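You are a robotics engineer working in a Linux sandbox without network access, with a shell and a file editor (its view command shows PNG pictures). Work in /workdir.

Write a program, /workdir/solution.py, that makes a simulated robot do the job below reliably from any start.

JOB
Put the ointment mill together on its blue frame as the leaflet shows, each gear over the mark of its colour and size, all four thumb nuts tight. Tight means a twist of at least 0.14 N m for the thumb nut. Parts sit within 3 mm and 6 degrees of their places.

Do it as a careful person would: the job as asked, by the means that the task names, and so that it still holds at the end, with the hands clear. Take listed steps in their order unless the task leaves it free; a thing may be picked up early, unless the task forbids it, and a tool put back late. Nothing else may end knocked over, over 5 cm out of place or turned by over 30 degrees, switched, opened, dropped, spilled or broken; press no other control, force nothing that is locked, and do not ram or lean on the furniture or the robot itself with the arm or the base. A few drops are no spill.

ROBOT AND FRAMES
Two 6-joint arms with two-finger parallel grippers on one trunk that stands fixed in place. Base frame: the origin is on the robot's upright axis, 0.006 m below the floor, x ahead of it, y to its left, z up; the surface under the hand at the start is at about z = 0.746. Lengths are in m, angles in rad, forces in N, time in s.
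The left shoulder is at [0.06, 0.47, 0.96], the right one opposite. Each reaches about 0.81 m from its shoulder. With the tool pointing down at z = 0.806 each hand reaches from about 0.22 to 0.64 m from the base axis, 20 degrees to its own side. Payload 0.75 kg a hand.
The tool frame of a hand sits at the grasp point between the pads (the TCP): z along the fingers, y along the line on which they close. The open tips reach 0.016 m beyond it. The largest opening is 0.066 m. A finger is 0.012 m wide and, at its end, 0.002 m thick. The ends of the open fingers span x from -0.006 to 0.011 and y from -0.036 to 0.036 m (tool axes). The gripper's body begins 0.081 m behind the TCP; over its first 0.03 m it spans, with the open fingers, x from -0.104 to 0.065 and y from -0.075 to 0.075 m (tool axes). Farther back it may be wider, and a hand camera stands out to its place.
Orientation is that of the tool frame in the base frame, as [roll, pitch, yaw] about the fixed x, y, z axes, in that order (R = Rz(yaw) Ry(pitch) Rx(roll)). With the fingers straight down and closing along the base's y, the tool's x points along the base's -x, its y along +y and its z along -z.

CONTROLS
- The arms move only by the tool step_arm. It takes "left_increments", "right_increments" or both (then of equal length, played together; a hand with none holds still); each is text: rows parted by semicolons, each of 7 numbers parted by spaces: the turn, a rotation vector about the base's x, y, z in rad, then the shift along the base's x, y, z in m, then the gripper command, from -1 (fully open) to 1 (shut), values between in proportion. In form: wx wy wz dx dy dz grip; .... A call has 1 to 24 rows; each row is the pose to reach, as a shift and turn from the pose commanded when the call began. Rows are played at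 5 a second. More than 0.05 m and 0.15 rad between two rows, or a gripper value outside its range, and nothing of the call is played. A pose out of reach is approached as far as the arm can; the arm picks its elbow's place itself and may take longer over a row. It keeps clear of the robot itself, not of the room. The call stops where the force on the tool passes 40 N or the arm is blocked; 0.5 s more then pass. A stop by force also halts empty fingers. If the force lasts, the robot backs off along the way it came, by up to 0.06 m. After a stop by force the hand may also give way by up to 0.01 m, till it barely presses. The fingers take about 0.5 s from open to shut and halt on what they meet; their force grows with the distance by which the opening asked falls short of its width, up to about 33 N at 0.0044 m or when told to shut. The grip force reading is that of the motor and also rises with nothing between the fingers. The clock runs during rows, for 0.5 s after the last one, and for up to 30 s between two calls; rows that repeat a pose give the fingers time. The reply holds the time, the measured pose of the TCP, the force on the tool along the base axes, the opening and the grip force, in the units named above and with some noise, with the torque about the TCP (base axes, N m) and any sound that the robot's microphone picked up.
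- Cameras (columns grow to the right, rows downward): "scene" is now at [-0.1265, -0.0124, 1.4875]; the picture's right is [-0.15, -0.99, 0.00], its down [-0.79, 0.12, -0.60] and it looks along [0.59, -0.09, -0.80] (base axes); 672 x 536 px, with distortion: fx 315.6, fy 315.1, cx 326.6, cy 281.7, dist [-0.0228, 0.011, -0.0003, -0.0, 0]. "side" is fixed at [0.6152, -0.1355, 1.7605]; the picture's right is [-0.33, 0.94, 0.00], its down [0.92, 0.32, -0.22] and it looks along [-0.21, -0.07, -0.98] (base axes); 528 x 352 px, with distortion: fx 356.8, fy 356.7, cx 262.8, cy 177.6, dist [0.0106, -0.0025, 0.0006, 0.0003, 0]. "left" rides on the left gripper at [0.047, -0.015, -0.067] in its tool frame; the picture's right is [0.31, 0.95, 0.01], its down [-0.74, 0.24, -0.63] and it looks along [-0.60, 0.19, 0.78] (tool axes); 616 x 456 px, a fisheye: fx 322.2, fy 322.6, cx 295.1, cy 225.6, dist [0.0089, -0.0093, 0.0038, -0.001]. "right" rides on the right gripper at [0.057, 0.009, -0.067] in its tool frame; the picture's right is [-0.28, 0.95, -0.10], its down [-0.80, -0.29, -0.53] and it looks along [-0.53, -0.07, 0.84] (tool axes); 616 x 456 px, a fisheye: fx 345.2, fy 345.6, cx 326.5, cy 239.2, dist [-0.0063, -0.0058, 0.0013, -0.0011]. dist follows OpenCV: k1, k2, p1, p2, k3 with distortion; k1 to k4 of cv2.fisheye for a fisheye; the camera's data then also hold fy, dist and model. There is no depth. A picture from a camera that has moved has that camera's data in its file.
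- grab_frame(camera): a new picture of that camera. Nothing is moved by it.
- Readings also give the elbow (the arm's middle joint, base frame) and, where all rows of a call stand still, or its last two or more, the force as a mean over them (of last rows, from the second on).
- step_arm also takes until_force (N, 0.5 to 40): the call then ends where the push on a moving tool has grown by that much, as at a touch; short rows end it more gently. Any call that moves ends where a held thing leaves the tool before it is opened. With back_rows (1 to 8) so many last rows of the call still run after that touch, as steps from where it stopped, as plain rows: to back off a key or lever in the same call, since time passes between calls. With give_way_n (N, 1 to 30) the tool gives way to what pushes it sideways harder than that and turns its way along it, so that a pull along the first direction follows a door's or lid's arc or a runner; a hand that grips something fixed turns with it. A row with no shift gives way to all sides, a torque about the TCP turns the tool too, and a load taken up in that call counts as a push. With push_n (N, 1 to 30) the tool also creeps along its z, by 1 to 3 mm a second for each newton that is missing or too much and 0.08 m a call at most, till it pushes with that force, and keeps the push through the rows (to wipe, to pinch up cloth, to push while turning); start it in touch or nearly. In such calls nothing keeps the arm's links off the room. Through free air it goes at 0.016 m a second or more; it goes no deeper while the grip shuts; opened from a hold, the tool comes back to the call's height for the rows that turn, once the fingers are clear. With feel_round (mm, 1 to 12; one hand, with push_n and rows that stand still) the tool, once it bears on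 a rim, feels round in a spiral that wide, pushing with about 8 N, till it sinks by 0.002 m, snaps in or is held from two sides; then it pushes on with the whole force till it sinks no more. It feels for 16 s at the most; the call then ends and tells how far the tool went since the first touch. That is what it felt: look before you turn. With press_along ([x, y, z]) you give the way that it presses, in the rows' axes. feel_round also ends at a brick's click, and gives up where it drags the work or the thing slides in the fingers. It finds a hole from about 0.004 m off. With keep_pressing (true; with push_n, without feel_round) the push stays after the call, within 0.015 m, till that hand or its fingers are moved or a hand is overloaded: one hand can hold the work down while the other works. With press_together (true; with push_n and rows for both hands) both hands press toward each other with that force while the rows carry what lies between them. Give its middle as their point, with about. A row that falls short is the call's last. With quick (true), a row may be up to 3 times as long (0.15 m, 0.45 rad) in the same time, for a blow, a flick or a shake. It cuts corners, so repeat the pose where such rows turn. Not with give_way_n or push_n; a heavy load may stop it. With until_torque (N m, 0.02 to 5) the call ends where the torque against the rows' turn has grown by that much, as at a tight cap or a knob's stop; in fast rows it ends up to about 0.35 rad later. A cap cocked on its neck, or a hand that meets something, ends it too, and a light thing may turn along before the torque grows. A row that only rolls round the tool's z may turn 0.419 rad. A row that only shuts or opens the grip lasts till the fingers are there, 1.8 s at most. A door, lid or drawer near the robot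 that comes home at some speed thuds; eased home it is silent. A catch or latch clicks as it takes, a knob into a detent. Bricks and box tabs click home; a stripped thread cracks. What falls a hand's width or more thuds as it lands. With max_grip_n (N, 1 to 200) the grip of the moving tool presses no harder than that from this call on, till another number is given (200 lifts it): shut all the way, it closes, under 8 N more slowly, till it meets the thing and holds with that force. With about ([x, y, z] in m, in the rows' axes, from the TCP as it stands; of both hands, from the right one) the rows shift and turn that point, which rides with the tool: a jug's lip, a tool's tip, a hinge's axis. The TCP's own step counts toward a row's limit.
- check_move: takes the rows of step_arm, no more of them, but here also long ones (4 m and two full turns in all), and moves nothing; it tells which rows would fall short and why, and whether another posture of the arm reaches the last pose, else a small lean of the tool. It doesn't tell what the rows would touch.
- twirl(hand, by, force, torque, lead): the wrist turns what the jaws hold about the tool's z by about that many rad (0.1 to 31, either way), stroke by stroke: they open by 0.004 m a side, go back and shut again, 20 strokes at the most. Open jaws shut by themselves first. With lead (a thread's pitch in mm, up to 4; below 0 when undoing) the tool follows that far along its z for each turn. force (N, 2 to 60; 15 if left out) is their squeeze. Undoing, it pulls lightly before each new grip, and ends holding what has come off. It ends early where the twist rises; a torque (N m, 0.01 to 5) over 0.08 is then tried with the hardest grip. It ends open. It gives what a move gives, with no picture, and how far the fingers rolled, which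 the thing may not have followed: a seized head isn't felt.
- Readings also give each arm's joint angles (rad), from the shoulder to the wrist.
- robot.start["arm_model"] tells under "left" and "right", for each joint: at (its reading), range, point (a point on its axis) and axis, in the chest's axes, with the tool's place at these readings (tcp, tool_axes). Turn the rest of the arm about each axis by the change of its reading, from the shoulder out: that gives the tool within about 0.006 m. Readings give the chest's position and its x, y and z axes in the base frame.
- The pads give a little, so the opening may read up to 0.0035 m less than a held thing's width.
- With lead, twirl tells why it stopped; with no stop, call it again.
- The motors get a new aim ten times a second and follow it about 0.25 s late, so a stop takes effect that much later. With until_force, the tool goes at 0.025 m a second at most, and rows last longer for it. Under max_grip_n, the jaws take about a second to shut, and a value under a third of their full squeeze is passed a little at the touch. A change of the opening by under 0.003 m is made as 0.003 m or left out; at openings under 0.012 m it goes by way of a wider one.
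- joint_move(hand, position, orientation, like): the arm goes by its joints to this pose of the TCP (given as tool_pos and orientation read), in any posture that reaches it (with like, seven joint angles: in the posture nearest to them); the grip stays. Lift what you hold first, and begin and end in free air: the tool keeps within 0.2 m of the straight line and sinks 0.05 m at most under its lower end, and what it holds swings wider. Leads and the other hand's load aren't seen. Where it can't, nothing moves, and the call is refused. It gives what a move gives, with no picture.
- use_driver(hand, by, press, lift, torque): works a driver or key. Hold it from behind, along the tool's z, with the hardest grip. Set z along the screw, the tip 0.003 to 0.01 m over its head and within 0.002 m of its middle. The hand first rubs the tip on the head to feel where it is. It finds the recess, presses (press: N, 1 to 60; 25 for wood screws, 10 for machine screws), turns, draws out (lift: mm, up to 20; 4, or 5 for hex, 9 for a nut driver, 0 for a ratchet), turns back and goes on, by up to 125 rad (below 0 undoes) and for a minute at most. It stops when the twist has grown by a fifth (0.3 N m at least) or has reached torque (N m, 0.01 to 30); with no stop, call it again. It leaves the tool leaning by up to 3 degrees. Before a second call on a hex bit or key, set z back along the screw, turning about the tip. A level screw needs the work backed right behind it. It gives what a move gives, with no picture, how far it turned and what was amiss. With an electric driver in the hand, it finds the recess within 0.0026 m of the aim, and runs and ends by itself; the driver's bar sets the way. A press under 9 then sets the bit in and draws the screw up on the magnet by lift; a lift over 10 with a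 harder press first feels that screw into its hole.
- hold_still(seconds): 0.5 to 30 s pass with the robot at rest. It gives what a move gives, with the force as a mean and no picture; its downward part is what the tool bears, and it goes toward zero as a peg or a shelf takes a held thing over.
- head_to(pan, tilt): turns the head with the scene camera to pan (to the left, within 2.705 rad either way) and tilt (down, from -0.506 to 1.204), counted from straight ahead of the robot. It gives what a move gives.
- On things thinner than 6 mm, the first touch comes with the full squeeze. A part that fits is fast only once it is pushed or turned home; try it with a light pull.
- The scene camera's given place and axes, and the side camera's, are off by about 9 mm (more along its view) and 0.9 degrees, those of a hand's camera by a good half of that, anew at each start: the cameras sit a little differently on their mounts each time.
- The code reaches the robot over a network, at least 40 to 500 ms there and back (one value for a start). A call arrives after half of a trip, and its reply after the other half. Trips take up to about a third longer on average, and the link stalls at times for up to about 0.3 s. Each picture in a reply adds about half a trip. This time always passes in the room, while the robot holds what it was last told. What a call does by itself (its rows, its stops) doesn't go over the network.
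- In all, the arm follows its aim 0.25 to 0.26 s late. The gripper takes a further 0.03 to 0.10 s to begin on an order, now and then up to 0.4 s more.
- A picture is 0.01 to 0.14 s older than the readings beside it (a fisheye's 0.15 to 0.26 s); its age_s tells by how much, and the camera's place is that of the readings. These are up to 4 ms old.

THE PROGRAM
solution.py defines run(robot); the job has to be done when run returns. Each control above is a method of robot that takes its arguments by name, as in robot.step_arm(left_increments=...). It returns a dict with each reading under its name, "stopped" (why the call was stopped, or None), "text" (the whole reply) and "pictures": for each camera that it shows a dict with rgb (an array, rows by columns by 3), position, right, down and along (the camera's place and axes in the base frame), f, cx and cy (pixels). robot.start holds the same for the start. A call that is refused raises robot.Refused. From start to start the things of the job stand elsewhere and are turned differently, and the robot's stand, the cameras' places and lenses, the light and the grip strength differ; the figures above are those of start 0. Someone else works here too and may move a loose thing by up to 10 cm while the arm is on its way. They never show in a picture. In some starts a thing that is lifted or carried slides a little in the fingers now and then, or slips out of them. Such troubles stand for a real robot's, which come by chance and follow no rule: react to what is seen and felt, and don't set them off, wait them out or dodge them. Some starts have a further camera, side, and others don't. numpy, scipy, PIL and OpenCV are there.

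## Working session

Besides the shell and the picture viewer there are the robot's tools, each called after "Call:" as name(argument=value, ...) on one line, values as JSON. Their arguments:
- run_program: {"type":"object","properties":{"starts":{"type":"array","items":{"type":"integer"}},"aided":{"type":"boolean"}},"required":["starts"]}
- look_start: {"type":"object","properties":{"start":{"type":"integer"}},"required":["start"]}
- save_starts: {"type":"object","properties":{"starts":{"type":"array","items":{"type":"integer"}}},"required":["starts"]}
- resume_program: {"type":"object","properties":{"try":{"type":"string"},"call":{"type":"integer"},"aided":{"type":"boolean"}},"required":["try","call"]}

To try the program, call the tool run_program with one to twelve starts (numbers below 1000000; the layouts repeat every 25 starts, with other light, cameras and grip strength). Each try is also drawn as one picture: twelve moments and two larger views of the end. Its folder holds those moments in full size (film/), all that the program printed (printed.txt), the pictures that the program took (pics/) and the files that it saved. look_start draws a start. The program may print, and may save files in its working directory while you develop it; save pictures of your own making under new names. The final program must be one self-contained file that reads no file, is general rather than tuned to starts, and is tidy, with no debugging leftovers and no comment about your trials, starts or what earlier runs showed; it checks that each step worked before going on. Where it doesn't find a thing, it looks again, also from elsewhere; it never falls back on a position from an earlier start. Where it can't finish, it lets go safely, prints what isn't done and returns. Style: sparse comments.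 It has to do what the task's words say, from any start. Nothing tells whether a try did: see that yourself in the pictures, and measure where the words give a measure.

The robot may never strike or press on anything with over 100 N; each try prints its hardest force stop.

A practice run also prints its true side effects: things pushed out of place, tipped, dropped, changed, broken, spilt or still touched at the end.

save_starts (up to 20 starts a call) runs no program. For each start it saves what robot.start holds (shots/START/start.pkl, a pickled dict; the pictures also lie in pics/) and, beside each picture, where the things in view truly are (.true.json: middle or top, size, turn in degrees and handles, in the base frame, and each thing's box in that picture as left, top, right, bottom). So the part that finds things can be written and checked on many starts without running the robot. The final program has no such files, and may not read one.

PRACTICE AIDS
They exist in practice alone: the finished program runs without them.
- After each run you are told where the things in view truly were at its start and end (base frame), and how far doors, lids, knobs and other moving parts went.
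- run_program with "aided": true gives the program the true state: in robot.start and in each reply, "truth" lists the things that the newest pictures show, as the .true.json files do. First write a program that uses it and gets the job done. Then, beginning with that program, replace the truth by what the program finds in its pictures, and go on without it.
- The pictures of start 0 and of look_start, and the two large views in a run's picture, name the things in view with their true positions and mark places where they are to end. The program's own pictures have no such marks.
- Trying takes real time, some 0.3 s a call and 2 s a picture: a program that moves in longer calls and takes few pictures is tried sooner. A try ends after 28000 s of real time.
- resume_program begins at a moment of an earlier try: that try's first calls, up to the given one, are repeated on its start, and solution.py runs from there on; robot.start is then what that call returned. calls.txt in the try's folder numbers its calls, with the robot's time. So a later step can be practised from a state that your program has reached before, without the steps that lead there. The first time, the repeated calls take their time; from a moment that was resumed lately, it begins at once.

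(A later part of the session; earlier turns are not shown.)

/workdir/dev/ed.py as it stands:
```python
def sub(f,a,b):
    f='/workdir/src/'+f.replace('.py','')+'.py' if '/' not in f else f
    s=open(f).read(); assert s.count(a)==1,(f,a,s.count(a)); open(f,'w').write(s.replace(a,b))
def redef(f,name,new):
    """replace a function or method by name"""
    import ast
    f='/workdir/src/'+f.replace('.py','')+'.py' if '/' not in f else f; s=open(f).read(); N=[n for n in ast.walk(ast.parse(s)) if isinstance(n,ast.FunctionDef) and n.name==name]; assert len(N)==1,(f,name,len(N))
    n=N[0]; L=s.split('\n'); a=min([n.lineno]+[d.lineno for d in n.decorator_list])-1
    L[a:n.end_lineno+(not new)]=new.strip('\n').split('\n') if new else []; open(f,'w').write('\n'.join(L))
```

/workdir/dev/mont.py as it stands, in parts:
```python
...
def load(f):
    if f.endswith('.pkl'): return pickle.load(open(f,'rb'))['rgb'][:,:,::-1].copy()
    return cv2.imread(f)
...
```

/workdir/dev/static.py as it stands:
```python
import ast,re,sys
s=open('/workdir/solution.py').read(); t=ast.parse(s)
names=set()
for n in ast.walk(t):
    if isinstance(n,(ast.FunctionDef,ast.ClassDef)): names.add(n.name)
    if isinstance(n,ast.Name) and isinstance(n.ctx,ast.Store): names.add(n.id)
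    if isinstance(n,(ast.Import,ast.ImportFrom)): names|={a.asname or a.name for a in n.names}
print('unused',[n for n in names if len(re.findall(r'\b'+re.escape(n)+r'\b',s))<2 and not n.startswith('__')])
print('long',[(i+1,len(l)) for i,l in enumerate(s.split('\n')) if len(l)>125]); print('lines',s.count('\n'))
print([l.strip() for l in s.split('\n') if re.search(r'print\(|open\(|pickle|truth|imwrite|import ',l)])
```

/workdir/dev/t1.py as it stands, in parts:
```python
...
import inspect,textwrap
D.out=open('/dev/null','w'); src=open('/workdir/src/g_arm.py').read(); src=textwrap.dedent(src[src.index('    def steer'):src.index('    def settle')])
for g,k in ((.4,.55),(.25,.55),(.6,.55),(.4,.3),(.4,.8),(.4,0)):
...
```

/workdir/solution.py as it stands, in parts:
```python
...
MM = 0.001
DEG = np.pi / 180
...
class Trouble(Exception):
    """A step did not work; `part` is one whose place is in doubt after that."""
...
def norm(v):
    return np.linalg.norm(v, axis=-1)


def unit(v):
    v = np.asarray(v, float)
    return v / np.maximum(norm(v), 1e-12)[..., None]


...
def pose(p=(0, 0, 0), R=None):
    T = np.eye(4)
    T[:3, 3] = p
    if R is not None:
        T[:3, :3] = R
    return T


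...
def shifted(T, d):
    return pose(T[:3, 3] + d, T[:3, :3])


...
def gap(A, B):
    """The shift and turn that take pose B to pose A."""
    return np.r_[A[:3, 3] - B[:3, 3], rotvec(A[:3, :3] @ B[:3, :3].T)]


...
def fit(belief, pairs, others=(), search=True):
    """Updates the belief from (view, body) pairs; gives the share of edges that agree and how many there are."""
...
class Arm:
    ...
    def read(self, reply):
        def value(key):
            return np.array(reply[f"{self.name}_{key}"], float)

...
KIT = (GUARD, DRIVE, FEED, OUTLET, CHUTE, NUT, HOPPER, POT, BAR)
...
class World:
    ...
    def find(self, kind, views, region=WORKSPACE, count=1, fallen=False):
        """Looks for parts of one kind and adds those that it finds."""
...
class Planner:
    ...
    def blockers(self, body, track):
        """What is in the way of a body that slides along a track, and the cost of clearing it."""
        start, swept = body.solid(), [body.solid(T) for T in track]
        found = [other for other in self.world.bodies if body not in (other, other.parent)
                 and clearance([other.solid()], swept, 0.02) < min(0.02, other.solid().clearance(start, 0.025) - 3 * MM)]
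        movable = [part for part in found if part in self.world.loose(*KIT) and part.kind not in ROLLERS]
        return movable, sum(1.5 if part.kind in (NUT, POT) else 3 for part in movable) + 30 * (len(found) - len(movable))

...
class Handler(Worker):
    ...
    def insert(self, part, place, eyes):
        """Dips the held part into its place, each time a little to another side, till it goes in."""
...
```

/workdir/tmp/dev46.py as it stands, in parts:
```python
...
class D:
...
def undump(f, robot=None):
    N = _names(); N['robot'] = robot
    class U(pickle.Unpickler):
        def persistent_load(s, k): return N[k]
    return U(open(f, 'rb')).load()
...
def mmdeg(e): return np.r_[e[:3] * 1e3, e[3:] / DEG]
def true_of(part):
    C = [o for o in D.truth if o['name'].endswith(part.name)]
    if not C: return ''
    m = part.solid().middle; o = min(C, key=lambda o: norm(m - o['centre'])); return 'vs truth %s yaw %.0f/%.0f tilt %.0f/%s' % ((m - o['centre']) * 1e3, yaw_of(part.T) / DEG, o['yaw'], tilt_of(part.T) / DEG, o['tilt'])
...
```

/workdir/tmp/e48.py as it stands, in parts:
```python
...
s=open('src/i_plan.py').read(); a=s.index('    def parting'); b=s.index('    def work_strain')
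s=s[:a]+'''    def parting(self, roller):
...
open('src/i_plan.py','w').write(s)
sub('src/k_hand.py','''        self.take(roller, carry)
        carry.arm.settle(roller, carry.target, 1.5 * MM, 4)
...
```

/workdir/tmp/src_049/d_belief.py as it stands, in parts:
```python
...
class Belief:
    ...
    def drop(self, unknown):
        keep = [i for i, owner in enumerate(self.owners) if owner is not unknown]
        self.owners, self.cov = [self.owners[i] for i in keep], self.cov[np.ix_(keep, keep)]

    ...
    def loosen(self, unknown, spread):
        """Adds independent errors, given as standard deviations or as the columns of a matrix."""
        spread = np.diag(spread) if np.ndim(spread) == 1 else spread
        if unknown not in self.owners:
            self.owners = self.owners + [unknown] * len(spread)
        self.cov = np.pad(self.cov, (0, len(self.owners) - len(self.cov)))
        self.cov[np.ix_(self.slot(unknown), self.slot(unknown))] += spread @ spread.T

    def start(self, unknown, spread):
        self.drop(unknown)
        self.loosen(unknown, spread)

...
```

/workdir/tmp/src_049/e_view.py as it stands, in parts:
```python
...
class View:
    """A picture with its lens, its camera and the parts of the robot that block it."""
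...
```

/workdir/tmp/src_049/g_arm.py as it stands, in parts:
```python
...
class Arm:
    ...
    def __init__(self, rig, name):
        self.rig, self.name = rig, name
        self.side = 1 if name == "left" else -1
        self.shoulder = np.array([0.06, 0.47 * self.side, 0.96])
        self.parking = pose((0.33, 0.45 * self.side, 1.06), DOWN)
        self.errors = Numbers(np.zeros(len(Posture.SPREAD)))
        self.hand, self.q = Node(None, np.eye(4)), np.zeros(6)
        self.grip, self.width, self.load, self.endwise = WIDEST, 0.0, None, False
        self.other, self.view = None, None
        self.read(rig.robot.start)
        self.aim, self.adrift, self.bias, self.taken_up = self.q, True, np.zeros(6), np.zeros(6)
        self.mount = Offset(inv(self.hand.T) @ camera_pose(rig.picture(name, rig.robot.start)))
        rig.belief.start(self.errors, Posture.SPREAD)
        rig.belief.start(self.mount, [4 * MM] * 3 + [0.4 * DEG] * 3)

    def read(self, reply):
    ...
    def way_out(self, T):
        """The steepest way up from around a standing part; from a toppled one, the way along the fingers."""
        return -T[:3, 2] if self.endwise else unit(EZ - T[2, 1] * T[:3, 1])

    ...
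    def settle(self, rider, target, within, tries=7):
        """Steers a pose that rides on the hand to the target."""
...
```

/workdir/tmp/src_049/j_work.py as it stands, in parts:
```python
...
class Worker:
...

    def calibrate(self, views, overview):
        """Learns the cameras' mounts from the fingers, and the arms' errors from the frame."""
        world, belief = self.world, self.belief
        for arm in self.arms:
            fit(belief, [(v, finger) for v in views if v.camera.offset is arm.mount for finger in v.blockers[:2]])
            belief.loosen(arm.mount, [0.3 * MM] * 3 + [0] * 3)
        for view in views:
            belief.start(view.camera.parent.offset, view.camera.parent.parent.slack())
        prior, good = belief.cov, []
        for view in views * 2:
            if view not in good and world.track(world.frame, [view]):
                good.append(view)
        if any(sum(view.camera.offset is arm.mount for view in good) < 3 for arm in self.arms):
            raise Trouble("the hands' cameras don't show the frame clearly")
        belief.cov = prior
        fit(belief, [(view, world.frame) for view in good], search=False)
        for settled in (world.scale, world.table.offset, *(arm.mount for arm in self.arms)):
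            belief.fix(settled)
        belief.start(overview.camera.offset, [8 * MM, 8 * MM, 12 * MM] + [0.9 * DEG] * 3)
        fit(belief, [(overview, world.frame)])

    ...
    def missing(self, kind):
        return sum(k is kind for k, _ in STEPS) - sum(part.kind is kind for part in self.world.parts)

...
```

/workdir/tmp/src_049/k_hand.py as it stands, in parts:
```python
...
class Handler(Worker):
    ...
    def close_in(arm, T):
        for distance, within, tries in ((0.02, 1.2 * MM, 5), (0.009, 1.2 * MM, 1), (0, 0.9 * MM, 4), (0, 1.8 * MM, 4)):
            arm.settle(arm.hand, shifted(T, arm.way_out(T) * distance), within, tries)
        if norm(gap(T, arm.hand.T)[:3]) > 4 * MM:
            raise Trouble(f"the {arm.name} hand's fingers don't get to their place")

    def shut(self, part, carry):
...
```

View /workdir/tmp/m.png

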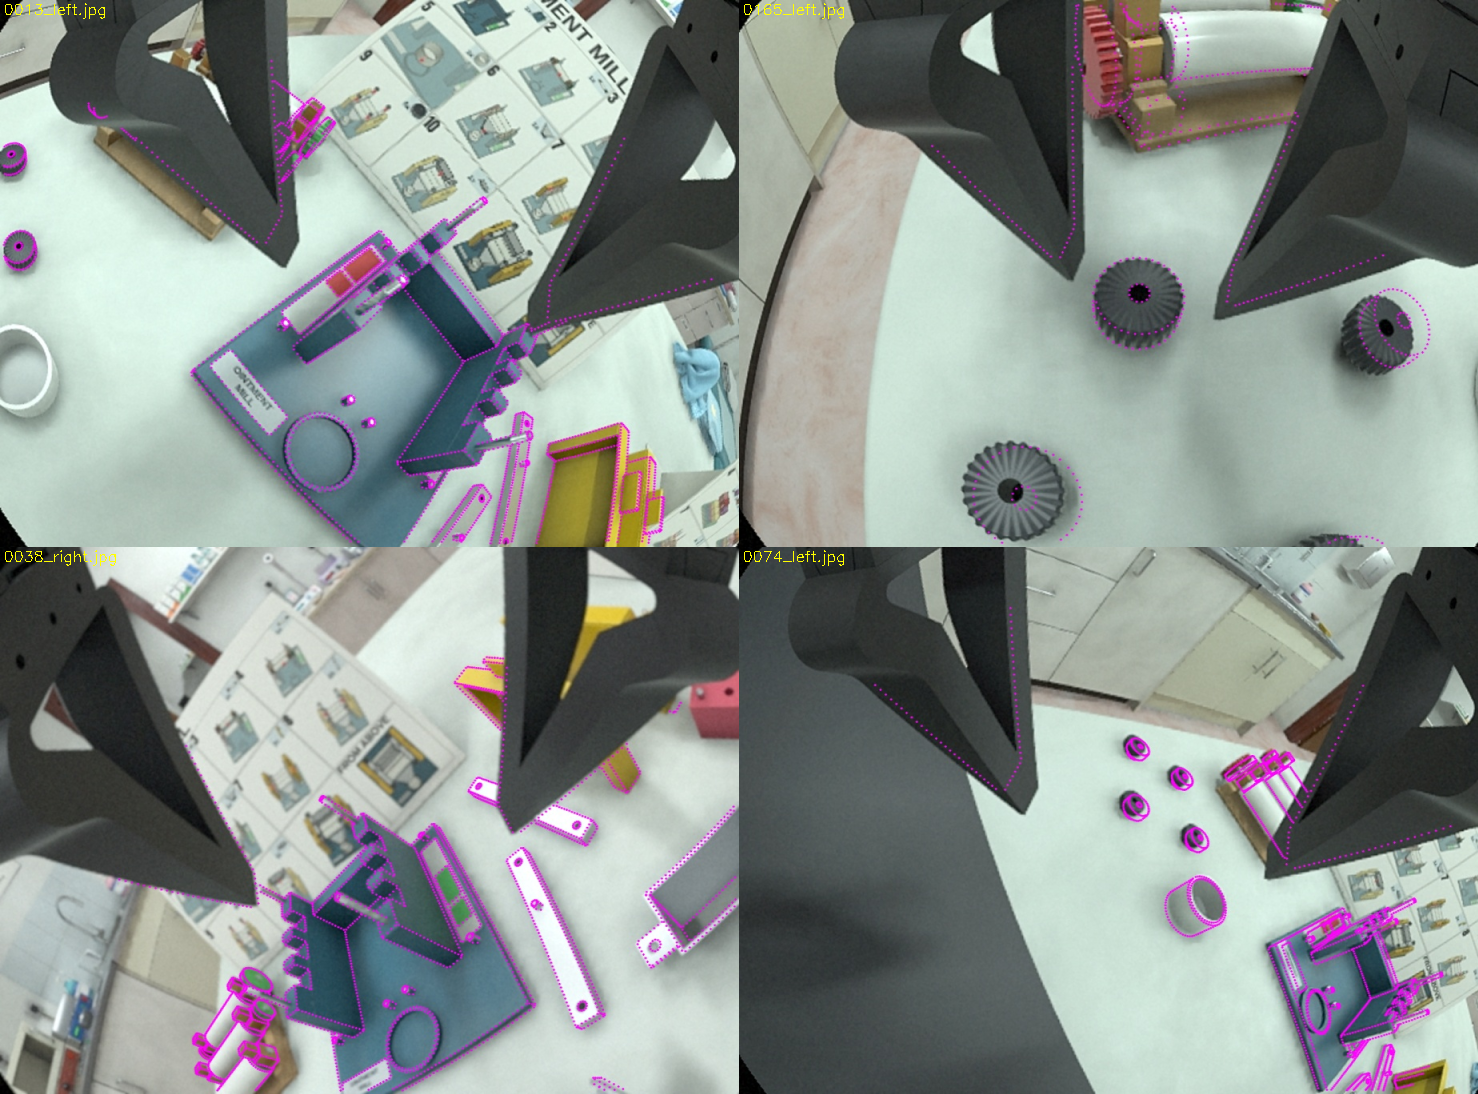

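```bash
cd /workdir; sed -n 1,118p src/f_fit.py; grep -n "def track" -A24 src/h_world.py; grep -n "def snapshot" -A14 src/d_belief.py; grep -n "def finger_shape" -A22 src/c_models.py; ls runs/*/st/*_calibrate.pkl | wc -l; ls shots | wc -l
```

```text
# ---------------------------------------------------------------- fitting bodies to pictures

class Sighting:
    """The edges of one body in one view, and how they move with the unknowns."""

    def __init__(self, belief, root, view, body, others):
        solid = body.solid()
        hiding = [other.solid() for other in others + view.blockers if other is not body]
        points, self.normals, self.weights = view.refresh().edges(solid, hiding)
        self.view, self.pixels = view, view.project(points)
        self.slopes = view.slopes(points, solid.T[:3, 3])
        self.across = (self.slopes * self.normals[..., None]).sum(1)
        motion = belief.matrix(body.twists()) - belief.matrix(view.camera.twists())
        self.motion = np.vstack([motion, belief.matrix([(body.scale, np.eye(1) / solid.scale)])]) @ root
        middle = points.mean(0) if len(points) else solid.middle
        blur = 0.1 * MM + 0.0005 * norm(middle - view.eye)
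        floor = np.zeros((7, 7))
        floor[:6, :6] = twist_matrix(pose(middle)) * np.repeat([blur, blur / body.shape.reach], 3)
        floor[:, 6] = np.r_[solid.T[:3, 3] - middle, 0, 0, 0, 1] * blur / body.shape.reach
        self.floor = floor @ floor.T


def align(sightings, rng):
    """Searches the range that the belief allows for the step that lays the edges on those of the pictures."""
    picks = [rng.permutation(len(s.pixels))[:220] for s in sightings]
    moves = [(s.slopes[p] @ s.motion) for s, p in zip(sightings, picks)]
    stacked = np.concatenate(moves)
    _, sizes, axes = np.linalg.svd(stacked.reshape(-1, stacked.shape[2]), full_matrices=False)
    sizes = sizes / np.sqrt(len(stacked))
    axes, sizes = axes[sizes > 0.7], sizes[sizes > 0.7]
    if not len(sizes) or sizes[0] < 1.5:
        return np.zeros(stacked.shape[2])
    moves = [m @ axes.T for m in moves]

    def merit(steps, width):
        total = 0
        for s, p, m in zip(sightings, picks, moves):
            cells = s.view.cell(s.pixels[p] + np.einsum("pak,nk->npa", m, steps, optimize=True))
            distances = np.float32(s.view.distances[(bin_of(s.normals[p]), *cells)])
            total = total + 1 / (1 + (distances / width) ** 2) @ s.weights[p]
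        return total / len(stacked) - 0.004 * (steps ** 2).sum(1)

    steps = np.vstack([np.zeros(len(sizes)), 1.3 * rng.normal(size=(2500, len(sizes)))])
    for width in np.geomspace(max(2.0, sizes[0] / 4), 1.2, 7):
        best = steps[np.argsort(-merit(steps, width))[:40]]
        scatter = rng.normal(size=(800, len(sizes))) * np.minimum(0.6 * width / sizes, 0.6)
        steps = np.vstack([best, np.tile(best, (20, 1)) + scatter])
    return best[0] @ axes


def match(sightings, moved, span, widths):
    """Least squares on the nearest edges; gives the step, its information and the share of edges that agree."""
    found = [s.view.steps(s.pixels, s.normals, span) for s in sightings]
    own = [np.zeros(7) for _ in sightings]
    for width in np.repeat(widths, 2):
        information, pull, terms, shares = np.eye(len(moved)), -moved, [], []
        for s, (offsets, strengths), twist in zip(sightings, found, own):
            fits = strengths * np.exp(-0.5 * ((offsets - (s.across @ twist)[:, None]) / width) ** 2)
            weights = s.weights * fits.max(1)
            weighted = s.across.T * weights * 0.3 / width ** 2
            h, c = weighted @ s.across, weighted @ offsets[np.arange(len(fits)), fits.argmax(1)]
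            soften = np.linalg.inv(np.eye(7) + h @ s.floor)
            terms.append((soften @ h, soften @ c))
            information = information + s.motion.T @ terms[-1][0] @ s.motion
            pull = pull + s.motion.T @ terms[-1][1]
            shares.append(weights)
        step = np.linalg.solve(information, pull)
        own = [s.motion @ step + s.floor @ (c - h @ s.motion @ step) for s, (h, c) in zip(sightings, terms)]
    # Where the picture is overexposed, a missing edge says little.
    due = [np.maximum(w, s.weights * (1 - 0.75 * s.view.glare[s.view.cell(s.pixels)])) for s, w in zip(sightings, shares)]
    return step, information, np.concatenate(shares).sum() / np.concatenate(due).sum()


def fit(belief, pairs, others=(), search=True):
    """Updates the belief from (view, body) pairs; gives the share of edges that agree and how many there are."""
    root, moved = belief.root(), np.zeros(len(belief.owners))
    for span, widths in [(0, None)] * search + [(7, (3, 2, 1.4)), (4, (1.4, 1.0))]:
        sightings = [Sighting(belief, root, view, body, list(others)) for view, body in pairs]
        sightings = [s for s in sightings if s.weights.sum() > 8]
        if not sightings:
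            return 0.0, 0.0
        if widths is None:
            step = align(sightings, np.random.default_rng(0))
        else:
            step, information, share = match(sightings, moved, span, widths)
        belief.nudge(root @ step)
        moved = moved + step
    cov = root @ np.linalg.solve(information, root.T)
    belief.cov = (cov + cov.T) / 2
    return share, sum(s.weights.sum() for s in sightings)


def paint_share(views, body, others):
    """How well the colours agree, for the paint that agrees least."""
    solid, hits, counts = body.solid(), np.zeros(len(PAINTS)), np.zeros(len(PAINTS))
    for view in views:
        points, paints = body.shape.surface(solid.local(view.refresh().eye))
        points = solid.world(points)
        seen = view.sees(points, [other.solid() for other in others + view.blockers if other is not body])
        np.add.at(hits, paints, seen * view.paints[(paints, *view.cell(view.project(points)))])
        np.add.at(counts, paints, seen)
    return min(((hits + 2) / (counts + 2))[PAINTS.index(paint)] for paint in body.shape.paints
               if paint != "steel" or set(body.shape.paints) == {"steel"})


TILE, CELLS = 0.14, 29
OFFSETS = np.array(list(itertools.product(np.linspace(-1, 1, CELLS), repeat=2)))
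KNOTS = np.array(list(itertools.product((-1, 0, 1), (-1, 0, 1), (0,))))
BLEND = np.prod([np.where(k == 0, 1 - u * u, u * (u + k) / 2)
                 for u, k in zip(OFFSETS.T[..., None], KNOTS.T)], 0).astype(np.float32)


def tile_merit(view, evidence, solid):
    """How well the picture bears out the solid at each cell of the tile around it."""
    points, normals, weights = view.edges(solid, framed=False)
    every = slice(None, None, len(points) // 70 + 1)
    spots, paints = solid.shape.surface(solid.local(view.eye))
    points = np.vstack([points[every], solid.world(spots[::2])])
129:    def track(self, part, views, least=0.5, poses=None, lead=0.0):
130-        """Refines a part from the best of some poses; changes nothing where the pictures don't bear it out."""
131-        before, best, after = self.belief.snapshot(), least, None
132-        for T in poses or [part.T]:
133-            part.hang(part.parent, T)
134-            score = self.judge(part, views)
135-            if score > best + (lead if after else 0):
136-                best, after = score, self.belief.snapshot()
137-            self.belief.restore(before)
138-        self.belief.restore(after or before)
139-        return best if after else 0.0
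140-
141-    def best_views(self, part, views, count=4):
142-        solid = part.solid()
143-        worth = [view.refresh().edges(solid, self.solids(part) + [b.solid() for b in view.blockers])[2].sum()
144-                 / norm(view.eye - solid.middle) for view in views]
145-        return [views[i] for i in np.argsort(worth)[::-1][:count]]
146-
147-    def trial(self, kind, T, views, shift, turn):
148-        """The score and the pose of a part that is fitted from T on; the belief stays as it is."""
149-        part, before = Part(kind, self, T), self.belief.snapshot()
150-        self.doubt(part, shift, turn)
151-        views = self.best_views(part, views)
152-        score = self.track(part, views, 0.3, part.twins())
153-        result = score + (0.22 * self.hole_contrast(part, views) if kind is BAR else 0), part.T
159:    def snapshot(self):
160-        return self.owners, self.cov, {unknown: unknown.value for unknown in self.owners}
161-
162-    def restore(self, snapshot):
163-        self.owners, self.cov, values = snapshot
164-        for unknown, value in values.items():
165-            unknown.value = value
166-
167-
112:def finger_shape(side):
113-    s = Shape(1.5, creases=0.0)
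114-    knee = [(x, y, -44) for x in (-22, 22) for y in (5.3, 27)]
115-    root = [(x, y, z) for x, z in ((-24, -50), (30, -49), (34, -58), (-24, -81), (28, -81)) for y in (5.3, 34)]
116-    for corners in (WEDGE, np.vstack([WEDGE[4:], knee]), np.vstack([knee, root])):
117-        s.block(corners * [1, side, 1], "black")
118-    s.finish()
119-    s.weight = s.weight * (s.centre[:, 2] > -20 * MM)
120-    return s
121-
122-
123-def palm_shape():
124-    s = Shape(8.0)
125-    s.box((-32, 32), (-75, 75), (-108, -81), "black")
126-    s.box((-106, -32), (-26, 26), (-142, -93), "black")
127-    s.box((32, 70), (-30, 30), (-100, -62), "black")
128-    s.box((-35, 35), (-35, 35), (-230, -108), "black")
129-    return s.finish()
130-
131-
132-def link_shape():
133-    s = Shape(20.0)
134-    s.box((-32, 32), (-32, 32), (-320, 0), "black")
114
57
```

```bash
cd /workdir && sed -n '/^class View/,$p' src/e_view.py | sed -n '1,30p;/def distances/,/def paints/p' | head -70; cat > tmp/t51.py <<'E'
import sys,glob
exec(open('/workdir/runs/050_start303/solution.py').read())
D.out=open('/dev/null','w')
F=sorted(glob.glob('/workdir/runs/*/st/*_calibrate.pkl'))[::-1][int(sys.argv[1])::2]
for f in F:
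    try: job,(views,ov),_=undump(f)
    except Exception as e: print(f[14:27],'skip'); continue
    out=[]
    for arm in job.arms:
        m=arm.mount.value
        try: s=fit(job.belief, [(v, g) for v in views if v.camera.offset is arm.mount for g in v.blockers[:2]])[0]
        except Exception as e: out=['skip']; break
        out+=[s,*mmdeg(gap(arm.mount.value,m))]
    print(f[14:].split('/')[0],*[x if isinstance(x,str) else '%.2f'%x for x in out],flush=True)
E
export OMP_NUM_THREADS=1 OPENBLAS_NUM_THREADS=1; timeout 550 python3 tmp/t51.py 0 > tmp/c0.txt & timeout 550 python3 tmp/t51.py 1 > tmp/c1.txt; wait; cat tmp/c0.txt tmp/c1.txt | grep -c skip; cat > tmp/t52.py <<'E'
import numpy as np,sys
np.set_printoptions(precision=2,suppress=True,linewidth=200)
L=[l.split() for f in sys.argv[1:] for l in open(f) if 'skip' not in l]
A=np.array([l[1:] for l in L],float).reshape(2*len(L),-1); N=[l[0]+h for l in L for h in 'lr']
print(len(A),'mean',A.mean(0),'sd',A.std(0))
for i in np.argsort(A[:,0])[:6]: print(N[i],A[i])
print('far')
for i in np.argsort(-np.linalg.norm(A[:,1:4],axis=1))[:6]: print(N[i],A[i])
E
python3 tmp/t52.py tmp/c0.txt tmp/c1.txt
```

```text
class View:
    """A picture with its lens, its camera and the parts of the robot that block it."""

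    def __init__(self, picture, camera, blockers=()):
        self.camera, self.blockers, self.T = camera, list(blockers), camera.T
        self.rgb = np.ascontiguousarray(picture["rgb"], dtype=np.uint8)
        self.size = np.array(self.rgb.shape[1::-1])
        self.focal = np.array([picture["f"], picture.get("fy", picture["f"])])
        self.centre = np.array([picture["cx"], picture["cy"]])
        self.fisheye = picture.get("model") == "fisheye"
        self.dist = np.r_[picture.get("dist", ()), np.zeros(5)]
        self.image = cv2.GaussianBlur(np.sqrt(self.rgb.astype(np.float32) + 12) * 20, (0, 0), 0.6)
        self.free = np.zeros(self.rgb.shape[:2], np.uint8)
        self.free[3:-3, 3:-3] = 1
        if self.fisheye:
            rows, columns = np.indices(self.free.shape)
            self.free[np.hypot(columns - self.size[0] / 2, rows - self.size[1] / 2) > 0.44 * norm(self.size)] = 0
        self.distances, self.paints = self._edge_distances(), self._paints()
        self.glare = cv2.blur(self.rgb.min(2), (5, 5)) > 246

    def _paints(self):
        smooth = cv2.GaussianBlur(self.rgb.astype(np.float32), (0, 0), 1) + 1
        pixels = smooth[::4, ::4].reshape(-1, 3)
        pixels = pixels[pixels.max(1) >= 0.7 * np.percentile(pixels.max(1), 90)]
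        paleness = pixels.min(1) / pixels.max(1)
        hsv = cv2.cvtColor(smooth / np.median(pixels[paleness >= min(0.75, np.median(paleness))], 0), cv2.COLOR_RGB2HSV)
        hsv[..., 0] = (hsv[..., 0] + 60) % 360 - 60
        # Where a channel is overexposed, a colour looks paler than it is.
        richer = np.where(smooth.max(2, keepdims=True) > 250, hsv * np.float32([1, 2.5, 1]), hsv).clip(max=(360, 1, 9))
        paints = np.array([cv2.inRange(hsv, *limits) | cv2.inRange(richer, *limits) for limits in np.array(COLOURS)]) > 0
0
228 mean [ 0.95  0.14  0.26  0.46 -0.05 -0.01 -0.02] sd [0.03 4.36 2.86 5.12 0.28 0.29 0.29]
030_start224l [ 0.69 -7.71  1.56 10.76 -0.39  0.08 -0.27]
029_start224l [ 0.7  -7.76  1.53 10.91 -0.38  0.08 -0.28]
050_start303l [ 0.79  0.43  3.19  3.71 -0.21  0.32 -0.43]
024_start21l [ 0.9   1.86 -4.26 -7.05 -0.14  0.61  0.02]
030_start232r [ 0.91 -1.15  8.04  1.55 -0.67  0.01  0.4 ]
045_start296l [ 0.92 -5.2  -0.16  6.42  0.26 -0.01 -0.16]
far
029_start220l [ 0.94 12.51  1.25 -9.33 -0.68 -0.01  0.55]
045_start293r [ 0.95 -8.74  8.75  9.37 -0.37 -0.1   0.  ]
025_start12l [  0.96 -10.38   4.43   9.71  -0.22   0.14   0.24]
032_start244r [  0.94   3.32   5.52 -13.3   -0.38   0.11   0.31]
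045_start284r [  0.95   8.07   4.19 -11.11   0.26  -0.48  -0.03]
046_start284r [  0.95   8.06   4.2  -11.1    0.26  -0.48  -0.03]
```

```bash
cd /workdir && grep -n "def start" -A10 src/d_belief.py; cat > tmp/e51.py <<'E'
import sys; sys.path.insert(0,'dev')
from ed import sub
sub('src/e_view.py','''        self.camera, self.blockers, self.T = camera, list(blockers), camera.T
''','''        self.picture, self.camera, self.blockers, self.T = picture, camera, list(blockers), camera.T
''')
sub('src/j_work.py','''    def calibrate(self, views, overview):
        """Learns the cameras' mounts from the fingers, and the arms' errors from the frame."""
        world, belief = self.world, self.belief
        for arm in self.arms:
            fit(belief, [(v, finger) for v in views if v.camera.offset is arm.mount for finger in v.blockers[:2]])
            belief.loosen(arm.mount, [0.3 * MM] * 3 + [0] * 3)
''','''    def learn_mount(self, arm, views):
        """Fits a camera's mount to the fingers, first to their silhouette: that which stays dark in all its views."""
        light = cv2.threshold(np.max([view.rgb.max(2) for view in views], 0), 0, 200, cv2.THRESH_OTSU)[1]
        silhouette = View(dict(views[0].picture, rgb=np.dstack([light] * 3)), views[0].camera, views[0].blockers[:2])
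        for shift in (7 * MM, 5 * MM, 3 * MM):
            self.belief.start(arm.mount, [shift] * 3 + [0] * 3)
            fit(self.belief, [(silhouette, finger) for finger in silhouette.blockers])
        for search in (False, True, True):
            self.belief.start(arm.mount, [4 * MM] * 3 + [0.4 * DEG] * 3)
            if fit(self.belief, [(view, finger) for view in views for finger in view.blockers[:2]], (), search)[0] > 0.84:
                return self.belief.loosen(arm.mount, [0.3 * MM] * 3 + [0] * 3)
        raise Trouble(f"the {arm.name} hand's camera doesn't show its fingers clearly")

    def calibrate(self, views, overview):
        """Learns the cameras' mounts from the fingers, and the arms' errors from the frame."""
        world, belief = self.world, self.belief
        for arm in self.arms:
            self.learn_mount(arm, [view for view in views if view.camera.offset is arm.mount])
''')
E
python3 tmp/e51.py; dev/mk.sh s9; cp solution.py tmp/dev51.py; cp tmp/final_049.py solution.py
cat > tmp/t53.py <<'E'
import sys,glob
exec(open('/workdir/tmp/dev51.py').read())
D.out=open('/dev/null','w'); rng=np.random.default_rng(1)
old={l.split()[0]:np.array(l.split()[1:],float).reshape(2,-1) for f in '01' for l in open('/workdir/tmp/c%s.txt'%f)}
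F=sorted(glob.glob('/workdir/runs/*/st/*_calibrate.pkl'))[::-1][int(sys.argv[1])::2]
for f in F:
    job,(views,ov),_=undump(f); out=[]; name=f[14:].split('/')[0]
    for i,arm in enumerate(job.arms):
        m=arm.mount.value; V=[v for v in views if v.camera.offset is arm.mount]; res=[]
        for k in range(2):
            D.shares=[]
            try: job.learn_mount(arm,V)
            except Trouble: pass
            res.append((arm.mount.value,[float(s.split('/')[0]) for s in D.shares]))
            arm.mount.value=pose(arm.mount.value[:3,3]+unit(rng.normal(size=3))*0.02,m[:3,:3])
        d=mmdeg(gap(res[0][0],m)); S=res[0][1]
        out+=[S[-1],*(d-old[name][i,1:])[:3],norm((d-old[name][i,1:])[3:]),S[2],len(S),norm(d[:3]),norm(gap(res[1][0],res[0][0])[:3])*1e3]
    print(name,*['%.2f'%x for x in out],flush=True)
E
export OMP_NUM_THREADS=1 OPENBLAS_NUM_THREADS=1; timeout 560 python3 tmp/t53.py 0 > tmp/d0.txt & timeout 560 python3 tmp/t53.py 1 > tmp/d1.txt; wait; echo "share dxyz-vs-old drot silshare nfits shift 20mm-restart-diff"; python3 tmp/t52.py tmp/d0.txt tmp/d1.txt; awk '$10>0.5||$19>0.5||$8>4||$17>4||$7<0.8||$16<0.8' tmp/d0.txt tmp/d1.txt | head -20
```

```text
131:    def start(self, unknown, spread):
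132-        self.drop(unknown)
133-        self.loosen(unknown, spread)
134-
135-    def pass_on(self, old, keep, spread):
136-        """A new offset that keeps a share of the old one, which stays as it is from now on."""
137-        new = Offset(nudged(np.eye(4), keep * gap(old.value, np.eye(4))))
138-        factor = np.array([keep if owner is old else 1.0 for owner in self.owners])
139-        self.owners = [new if owner is old else owner for owner in self.owners]
140-        self.cov = self.cov * np.outer(factor, factor)
141-        self.loosen(new, np.sqrt(1 - keep ** 2) * spread)
share dxyz-vs-old drot silshare nfits shift 20mm-restart-diff
228 mean [ 0.95  0.02 -0.01 -0.04  0.02  0.94  4.    6.69  0.  ] sd [0.01 0.49 0.11 1.28 0.05 0.04 0.   3.38 0.01]
024_start21l [ 0.9  -0.   -0.01 -0.01  0.    0.9   4.    8.46  0.  ]
030_start232r [ 0.91 -0.02  0.08  0.02  0.05  0.79  4.    8.36  0.  ]
025_start8r [ 0.92 -0.   -0.    0.    0.    0.96  4.    4.3   0.  ]
050_start303r [ 0.92  0.01 -0.01  0.    0.01  0.96  4.    4.98  0.01]
045_start296l [ 0.92 -0.01 -0.01  0.01  0.02  0.94  4.    8.28  0.01]
028_start211r [ 0.92 -0.02  0.08  0.04  0.05  0.93  4.    8.67  0.01]
far
050_start303l [  0.95   7.17   0.25 -18.3    0.38   0.96   4.    16.81   0.  ]
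030_start224l [ 0.94 -1.35 -1.1   4.37  0.51  0.9   4.   17.64  0.  ]
029_start224l [ 0.94 -1.3  -1.08  4.21  0.5   0.9   4.   17.63  0.01]
045_start293r [ 0.95 -0.03  0.08  0.04  0.06  0.94  4.   15.6   0.  ]
028_start211r [ 0.92 -0.02  0.08  0.04  0.05  0.93  4.    8.67  0.01]
030_start232r [ 0.91 -0.02  0.08  0.02  0.05  0.79  4.    8.36  0.  ]
037_start7 0.94 0.01 0.01 -0.00 0.01 0.78 4.00 3.09 0.00 0.95 -0.00 -0.00 -0.02 0.01 0.91 4.00 1.93 0.00
036_start7 0.94 -0.00 -0.02 0.01 0.01 0.79 4.00 3.08 0.02 0.95 0.01 -0.01 -0.01 0.01 0.91 4.00 1.93 0.00
038_start273 0.97 -0.01 -0.01 0.01 0.01 0.79 4.00 4.34 0.00 0.95 0.00 0.00 -0.01 0.01 0.93 4.00 4.01 0.00
030_start232 0.93 -0.00 0.01 0.00 0.01 0.94 4.00 2.34 0.00 0.91 -0.02 0.08 0.02 0.05 0.79 4.00 8.36 0.00
029_start220 0.94 0.04 0.06 -0.03 0.03 0.79 4.00 15.71 0.01 0.96 -0.01 0.04 0.03 0.03 0.96 4.00 10.14 0.00
```

```bash
cd /workdir && cat > tmp/t54.py <<'E'
import glob,re,numpy as np
n=0;big=[]
for f in sorted(glob.glob('runs/0[2-5]*/log.txt')):
    L=open(f).read().split('\n')
    for i,l in enumerate(L):
        if ('=set_grip' in l and ' 0.00 ' in l or "fingers don't get" in l and 'TROUBLE' in l) and all('=settle' in L[i-k] for k in (1,2,3,4)):
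            e=[np.linalg.norm(np.array(re.search(r'\[(.*?)\]',L[i-k]).group(1).split(),float)[:3]) for k in (2,1)]; n+=1
            if e[0]>3.5: big.append((f[5:18],round(e[0],1),round(e[1],1),'TROUBLE' in l))
print(n,len(big)); print(*big,sep='\n')
E
python3 tmp/t54.py | sed 's/np.float64//g'
```

```text
1998 13
('024_start19/l', (5.4), (1.5), False)
('024_start20/l', (5.4), (5.7), True)
('024_start20/l', (4.7), (8.1), True)
('025_start6/lo', (12.3), (13.3), True)
('028_start215/', (3.5), (2.3), False)
('028_start216/', (3.7), (0.8), False)
('028_start229/', (4.7), (0.8), False)
('028_start229/', (5.5), (4.6), True)
('031_start238/', (3.5), (2.3), False)
('037_start264/', (3.7), (2.9), False)
('045_start284/', (3.6), (1.5), False)
('045_start292/', (3.9), (2.9), False)
('045_start293/', (4.1), (2.1), False)
```

```bash
cd /workdir && cat > tmp/e52.py <<'E'
import sys; sys.path.insert(0,'dev')
from ed import sub
sub('src/k_hand.py','''        for distance, within, tries in ((0.02, 1.2 * MM, 5), (0.009, 1.2 * MM, 1), (0, 0.9 * MM, 4), (0, 1.8 * MM, 4)):
            arm.settle(arm.hand, shifted(T, arm.way_out(T) * distance), within, tries)
        if norm(gap(T, arm.hand.T)[:3]) > 4 * MM:
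            raise Trouble(f"the {arm.name} hand's fingers don't get to their place")
''','''        for distance, tries in ((0.02, 5), (0.009, 1)):
            arm.settle(arm.hand, shifted(T, arm.way_out(T) * distance), 1.2 * MM, tries)
        for within, limit in ((0.9 * MM, 6 * MM), (1.8 * MM, 4 * MM)):
            arm.settle(arm.hand, T, within, 4)
            if norm(gap(T, arm.hand.T)[:3]) > limit:
                raise Trouble(f"the {arm.name} hand's fingers don't get to their place")
''')
sub('src/j_work.py','''        for search in (False, True, True):
            self.belief.start(arm.mount, [4 * MM] * 3 + [0.4 * DEG] * 3)
            if fit(self.belief, [(view, finger) for view in views for finger in view.blockers[:2]], (), search)[0] > 0.84:
''','''        pairs = [(view, finger) for view in views for finger in view.blockers[:2]]
        for search, least in ((False, 0.85), (True, 0.7)):
            self.belief.start(arm.mount, [4 * MM] * 3 + [0.4 * DEG] * 3)
            if fit(self.belief, pairs, search=search)[0] > least:
''')
sub('src/g_arm.py','''        rig.belief.start(self.mount, [4 * MM] * 3 + [0.4 * DEG] * 3)
''','')
E
python3 tmp/e52.py; sed -n '/^class Belief/,/def start/p' src/d_belief.py; dev/mk.sh s9; cp solution.py tmp/dev51.py
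cat > tmp/t55.py <<'E'
exec(open('/workdir/tmp/dev51.py').read())
job,(views,ov),_=undump('/workdir/runs/050_start303/st/0058_calibrate.pkl'); D.job=job; D.out=open('/dev/null','w')
D.truth=pickle.load(open('/workdir/runs/050_start303/raw/0007_scene.truth','rb'))
for a in job.arms: job.belief.drop(a.mount)
job.calibrate(views,ov); print(job.world.height)
for a in job.arms: print(a.errors.value*1e3)
near,wide=views[:12],views[12:]
for kind in KIT: print(kind.name,[true_of(p)[9:27] for p in job.world.find(kind,[ov]+wide+near[::2],count=job.missing(kind))])
E
python3 tmp/t55.py; cat src/*.py > solution.py; cp solution.py tmp/final_051.py; cp -r src tmp/src_051; python3 dev/static.py | head -3
```

```text
class Belief:
    """The joint covariance of all unknowns."""

    def __init__(self):
        self.owners, self.cov = [], np.zeros((0, 0))

    def slot(self, unknown):
        return np.array([i for i, owner in enumerate(self.owners) if owner is unknown], int)

    def drop(self, unknown):
        keep = [i for i, owner in enumerate(self.owners) if owner is not unknown]
        self.owners, self.cov = [self.owners[i] for i in keep], self.cov[np.ix_(keep, keep)]

    def fix(self, unknown):
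        """Takes an unknown's value as certain."""
        slot = self.slot(unknown)
        self.cov = self.cov - self.cov[:, slot] @ np.linalg.pinv(self.cov[np.ix_(slot, slot)], 1e-9) @ self.cov[slot]
        self.drop(unknown)

    def loosen(self, unknown, spread):
        """Adds independent errors, given as standard deviations or as the columns of a matrix."""
        spread = np.diag(spread) if np.ndim(spread) == 1 else spread
        if unknown not in self.owners:
            self.owners = self.owners + [unknown] * len(spread)
        self.cov = np.pad(self.cov, (0, len(self.owners) - len(self.cov)))
        self.cov[np.ix_(self.slot(unknown), self.slot(unknown))] += spread @ spread.T

    def start(self, unknown, spread):
0.7372870668387598
[  1.5  -6.5  -2.6 -18.7  -7.3 -13.5   3.6   0.3  -2.4   0.    0.    1.2  -0.6  -2.3   2.7]
[  0.5  -1.6   0.   10.8 -16.5 -13.5   7.8   0.5  -2.    0.1  -0.8  -1.4   1.3   2.9   2.6]
guard ['[2.1 1.1 2.3] yaw ', '[0.6 1.6 2.3] yaw ']
drive roller ['[ 0.2 -1.2  1.9] y']
feed roller ['[ 1.8 -0.9  2. ] y']
outlet roller ['[ 0.5 -1.5  2.5] y']
chute ['[1.8 0.2 1.7] yaw ']
thumb nut ['[ 1.6 -1.1  1.9] y', '[ 1.6 -0.1  1.9] y', '[ 0.9 -1.2  1.9] y', '[ 1.4 -0.1  1.9] y']
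hopper ['[2.3 0.  2.1] yaw ']
pot ['[ 1.4 -0.1  2.4] y']
clamp bar ['[0.6 0.6 2.2] yaw ', '[-8.5 -2.9  2.2] y']
unused ['run']
long []
lines 2635
```

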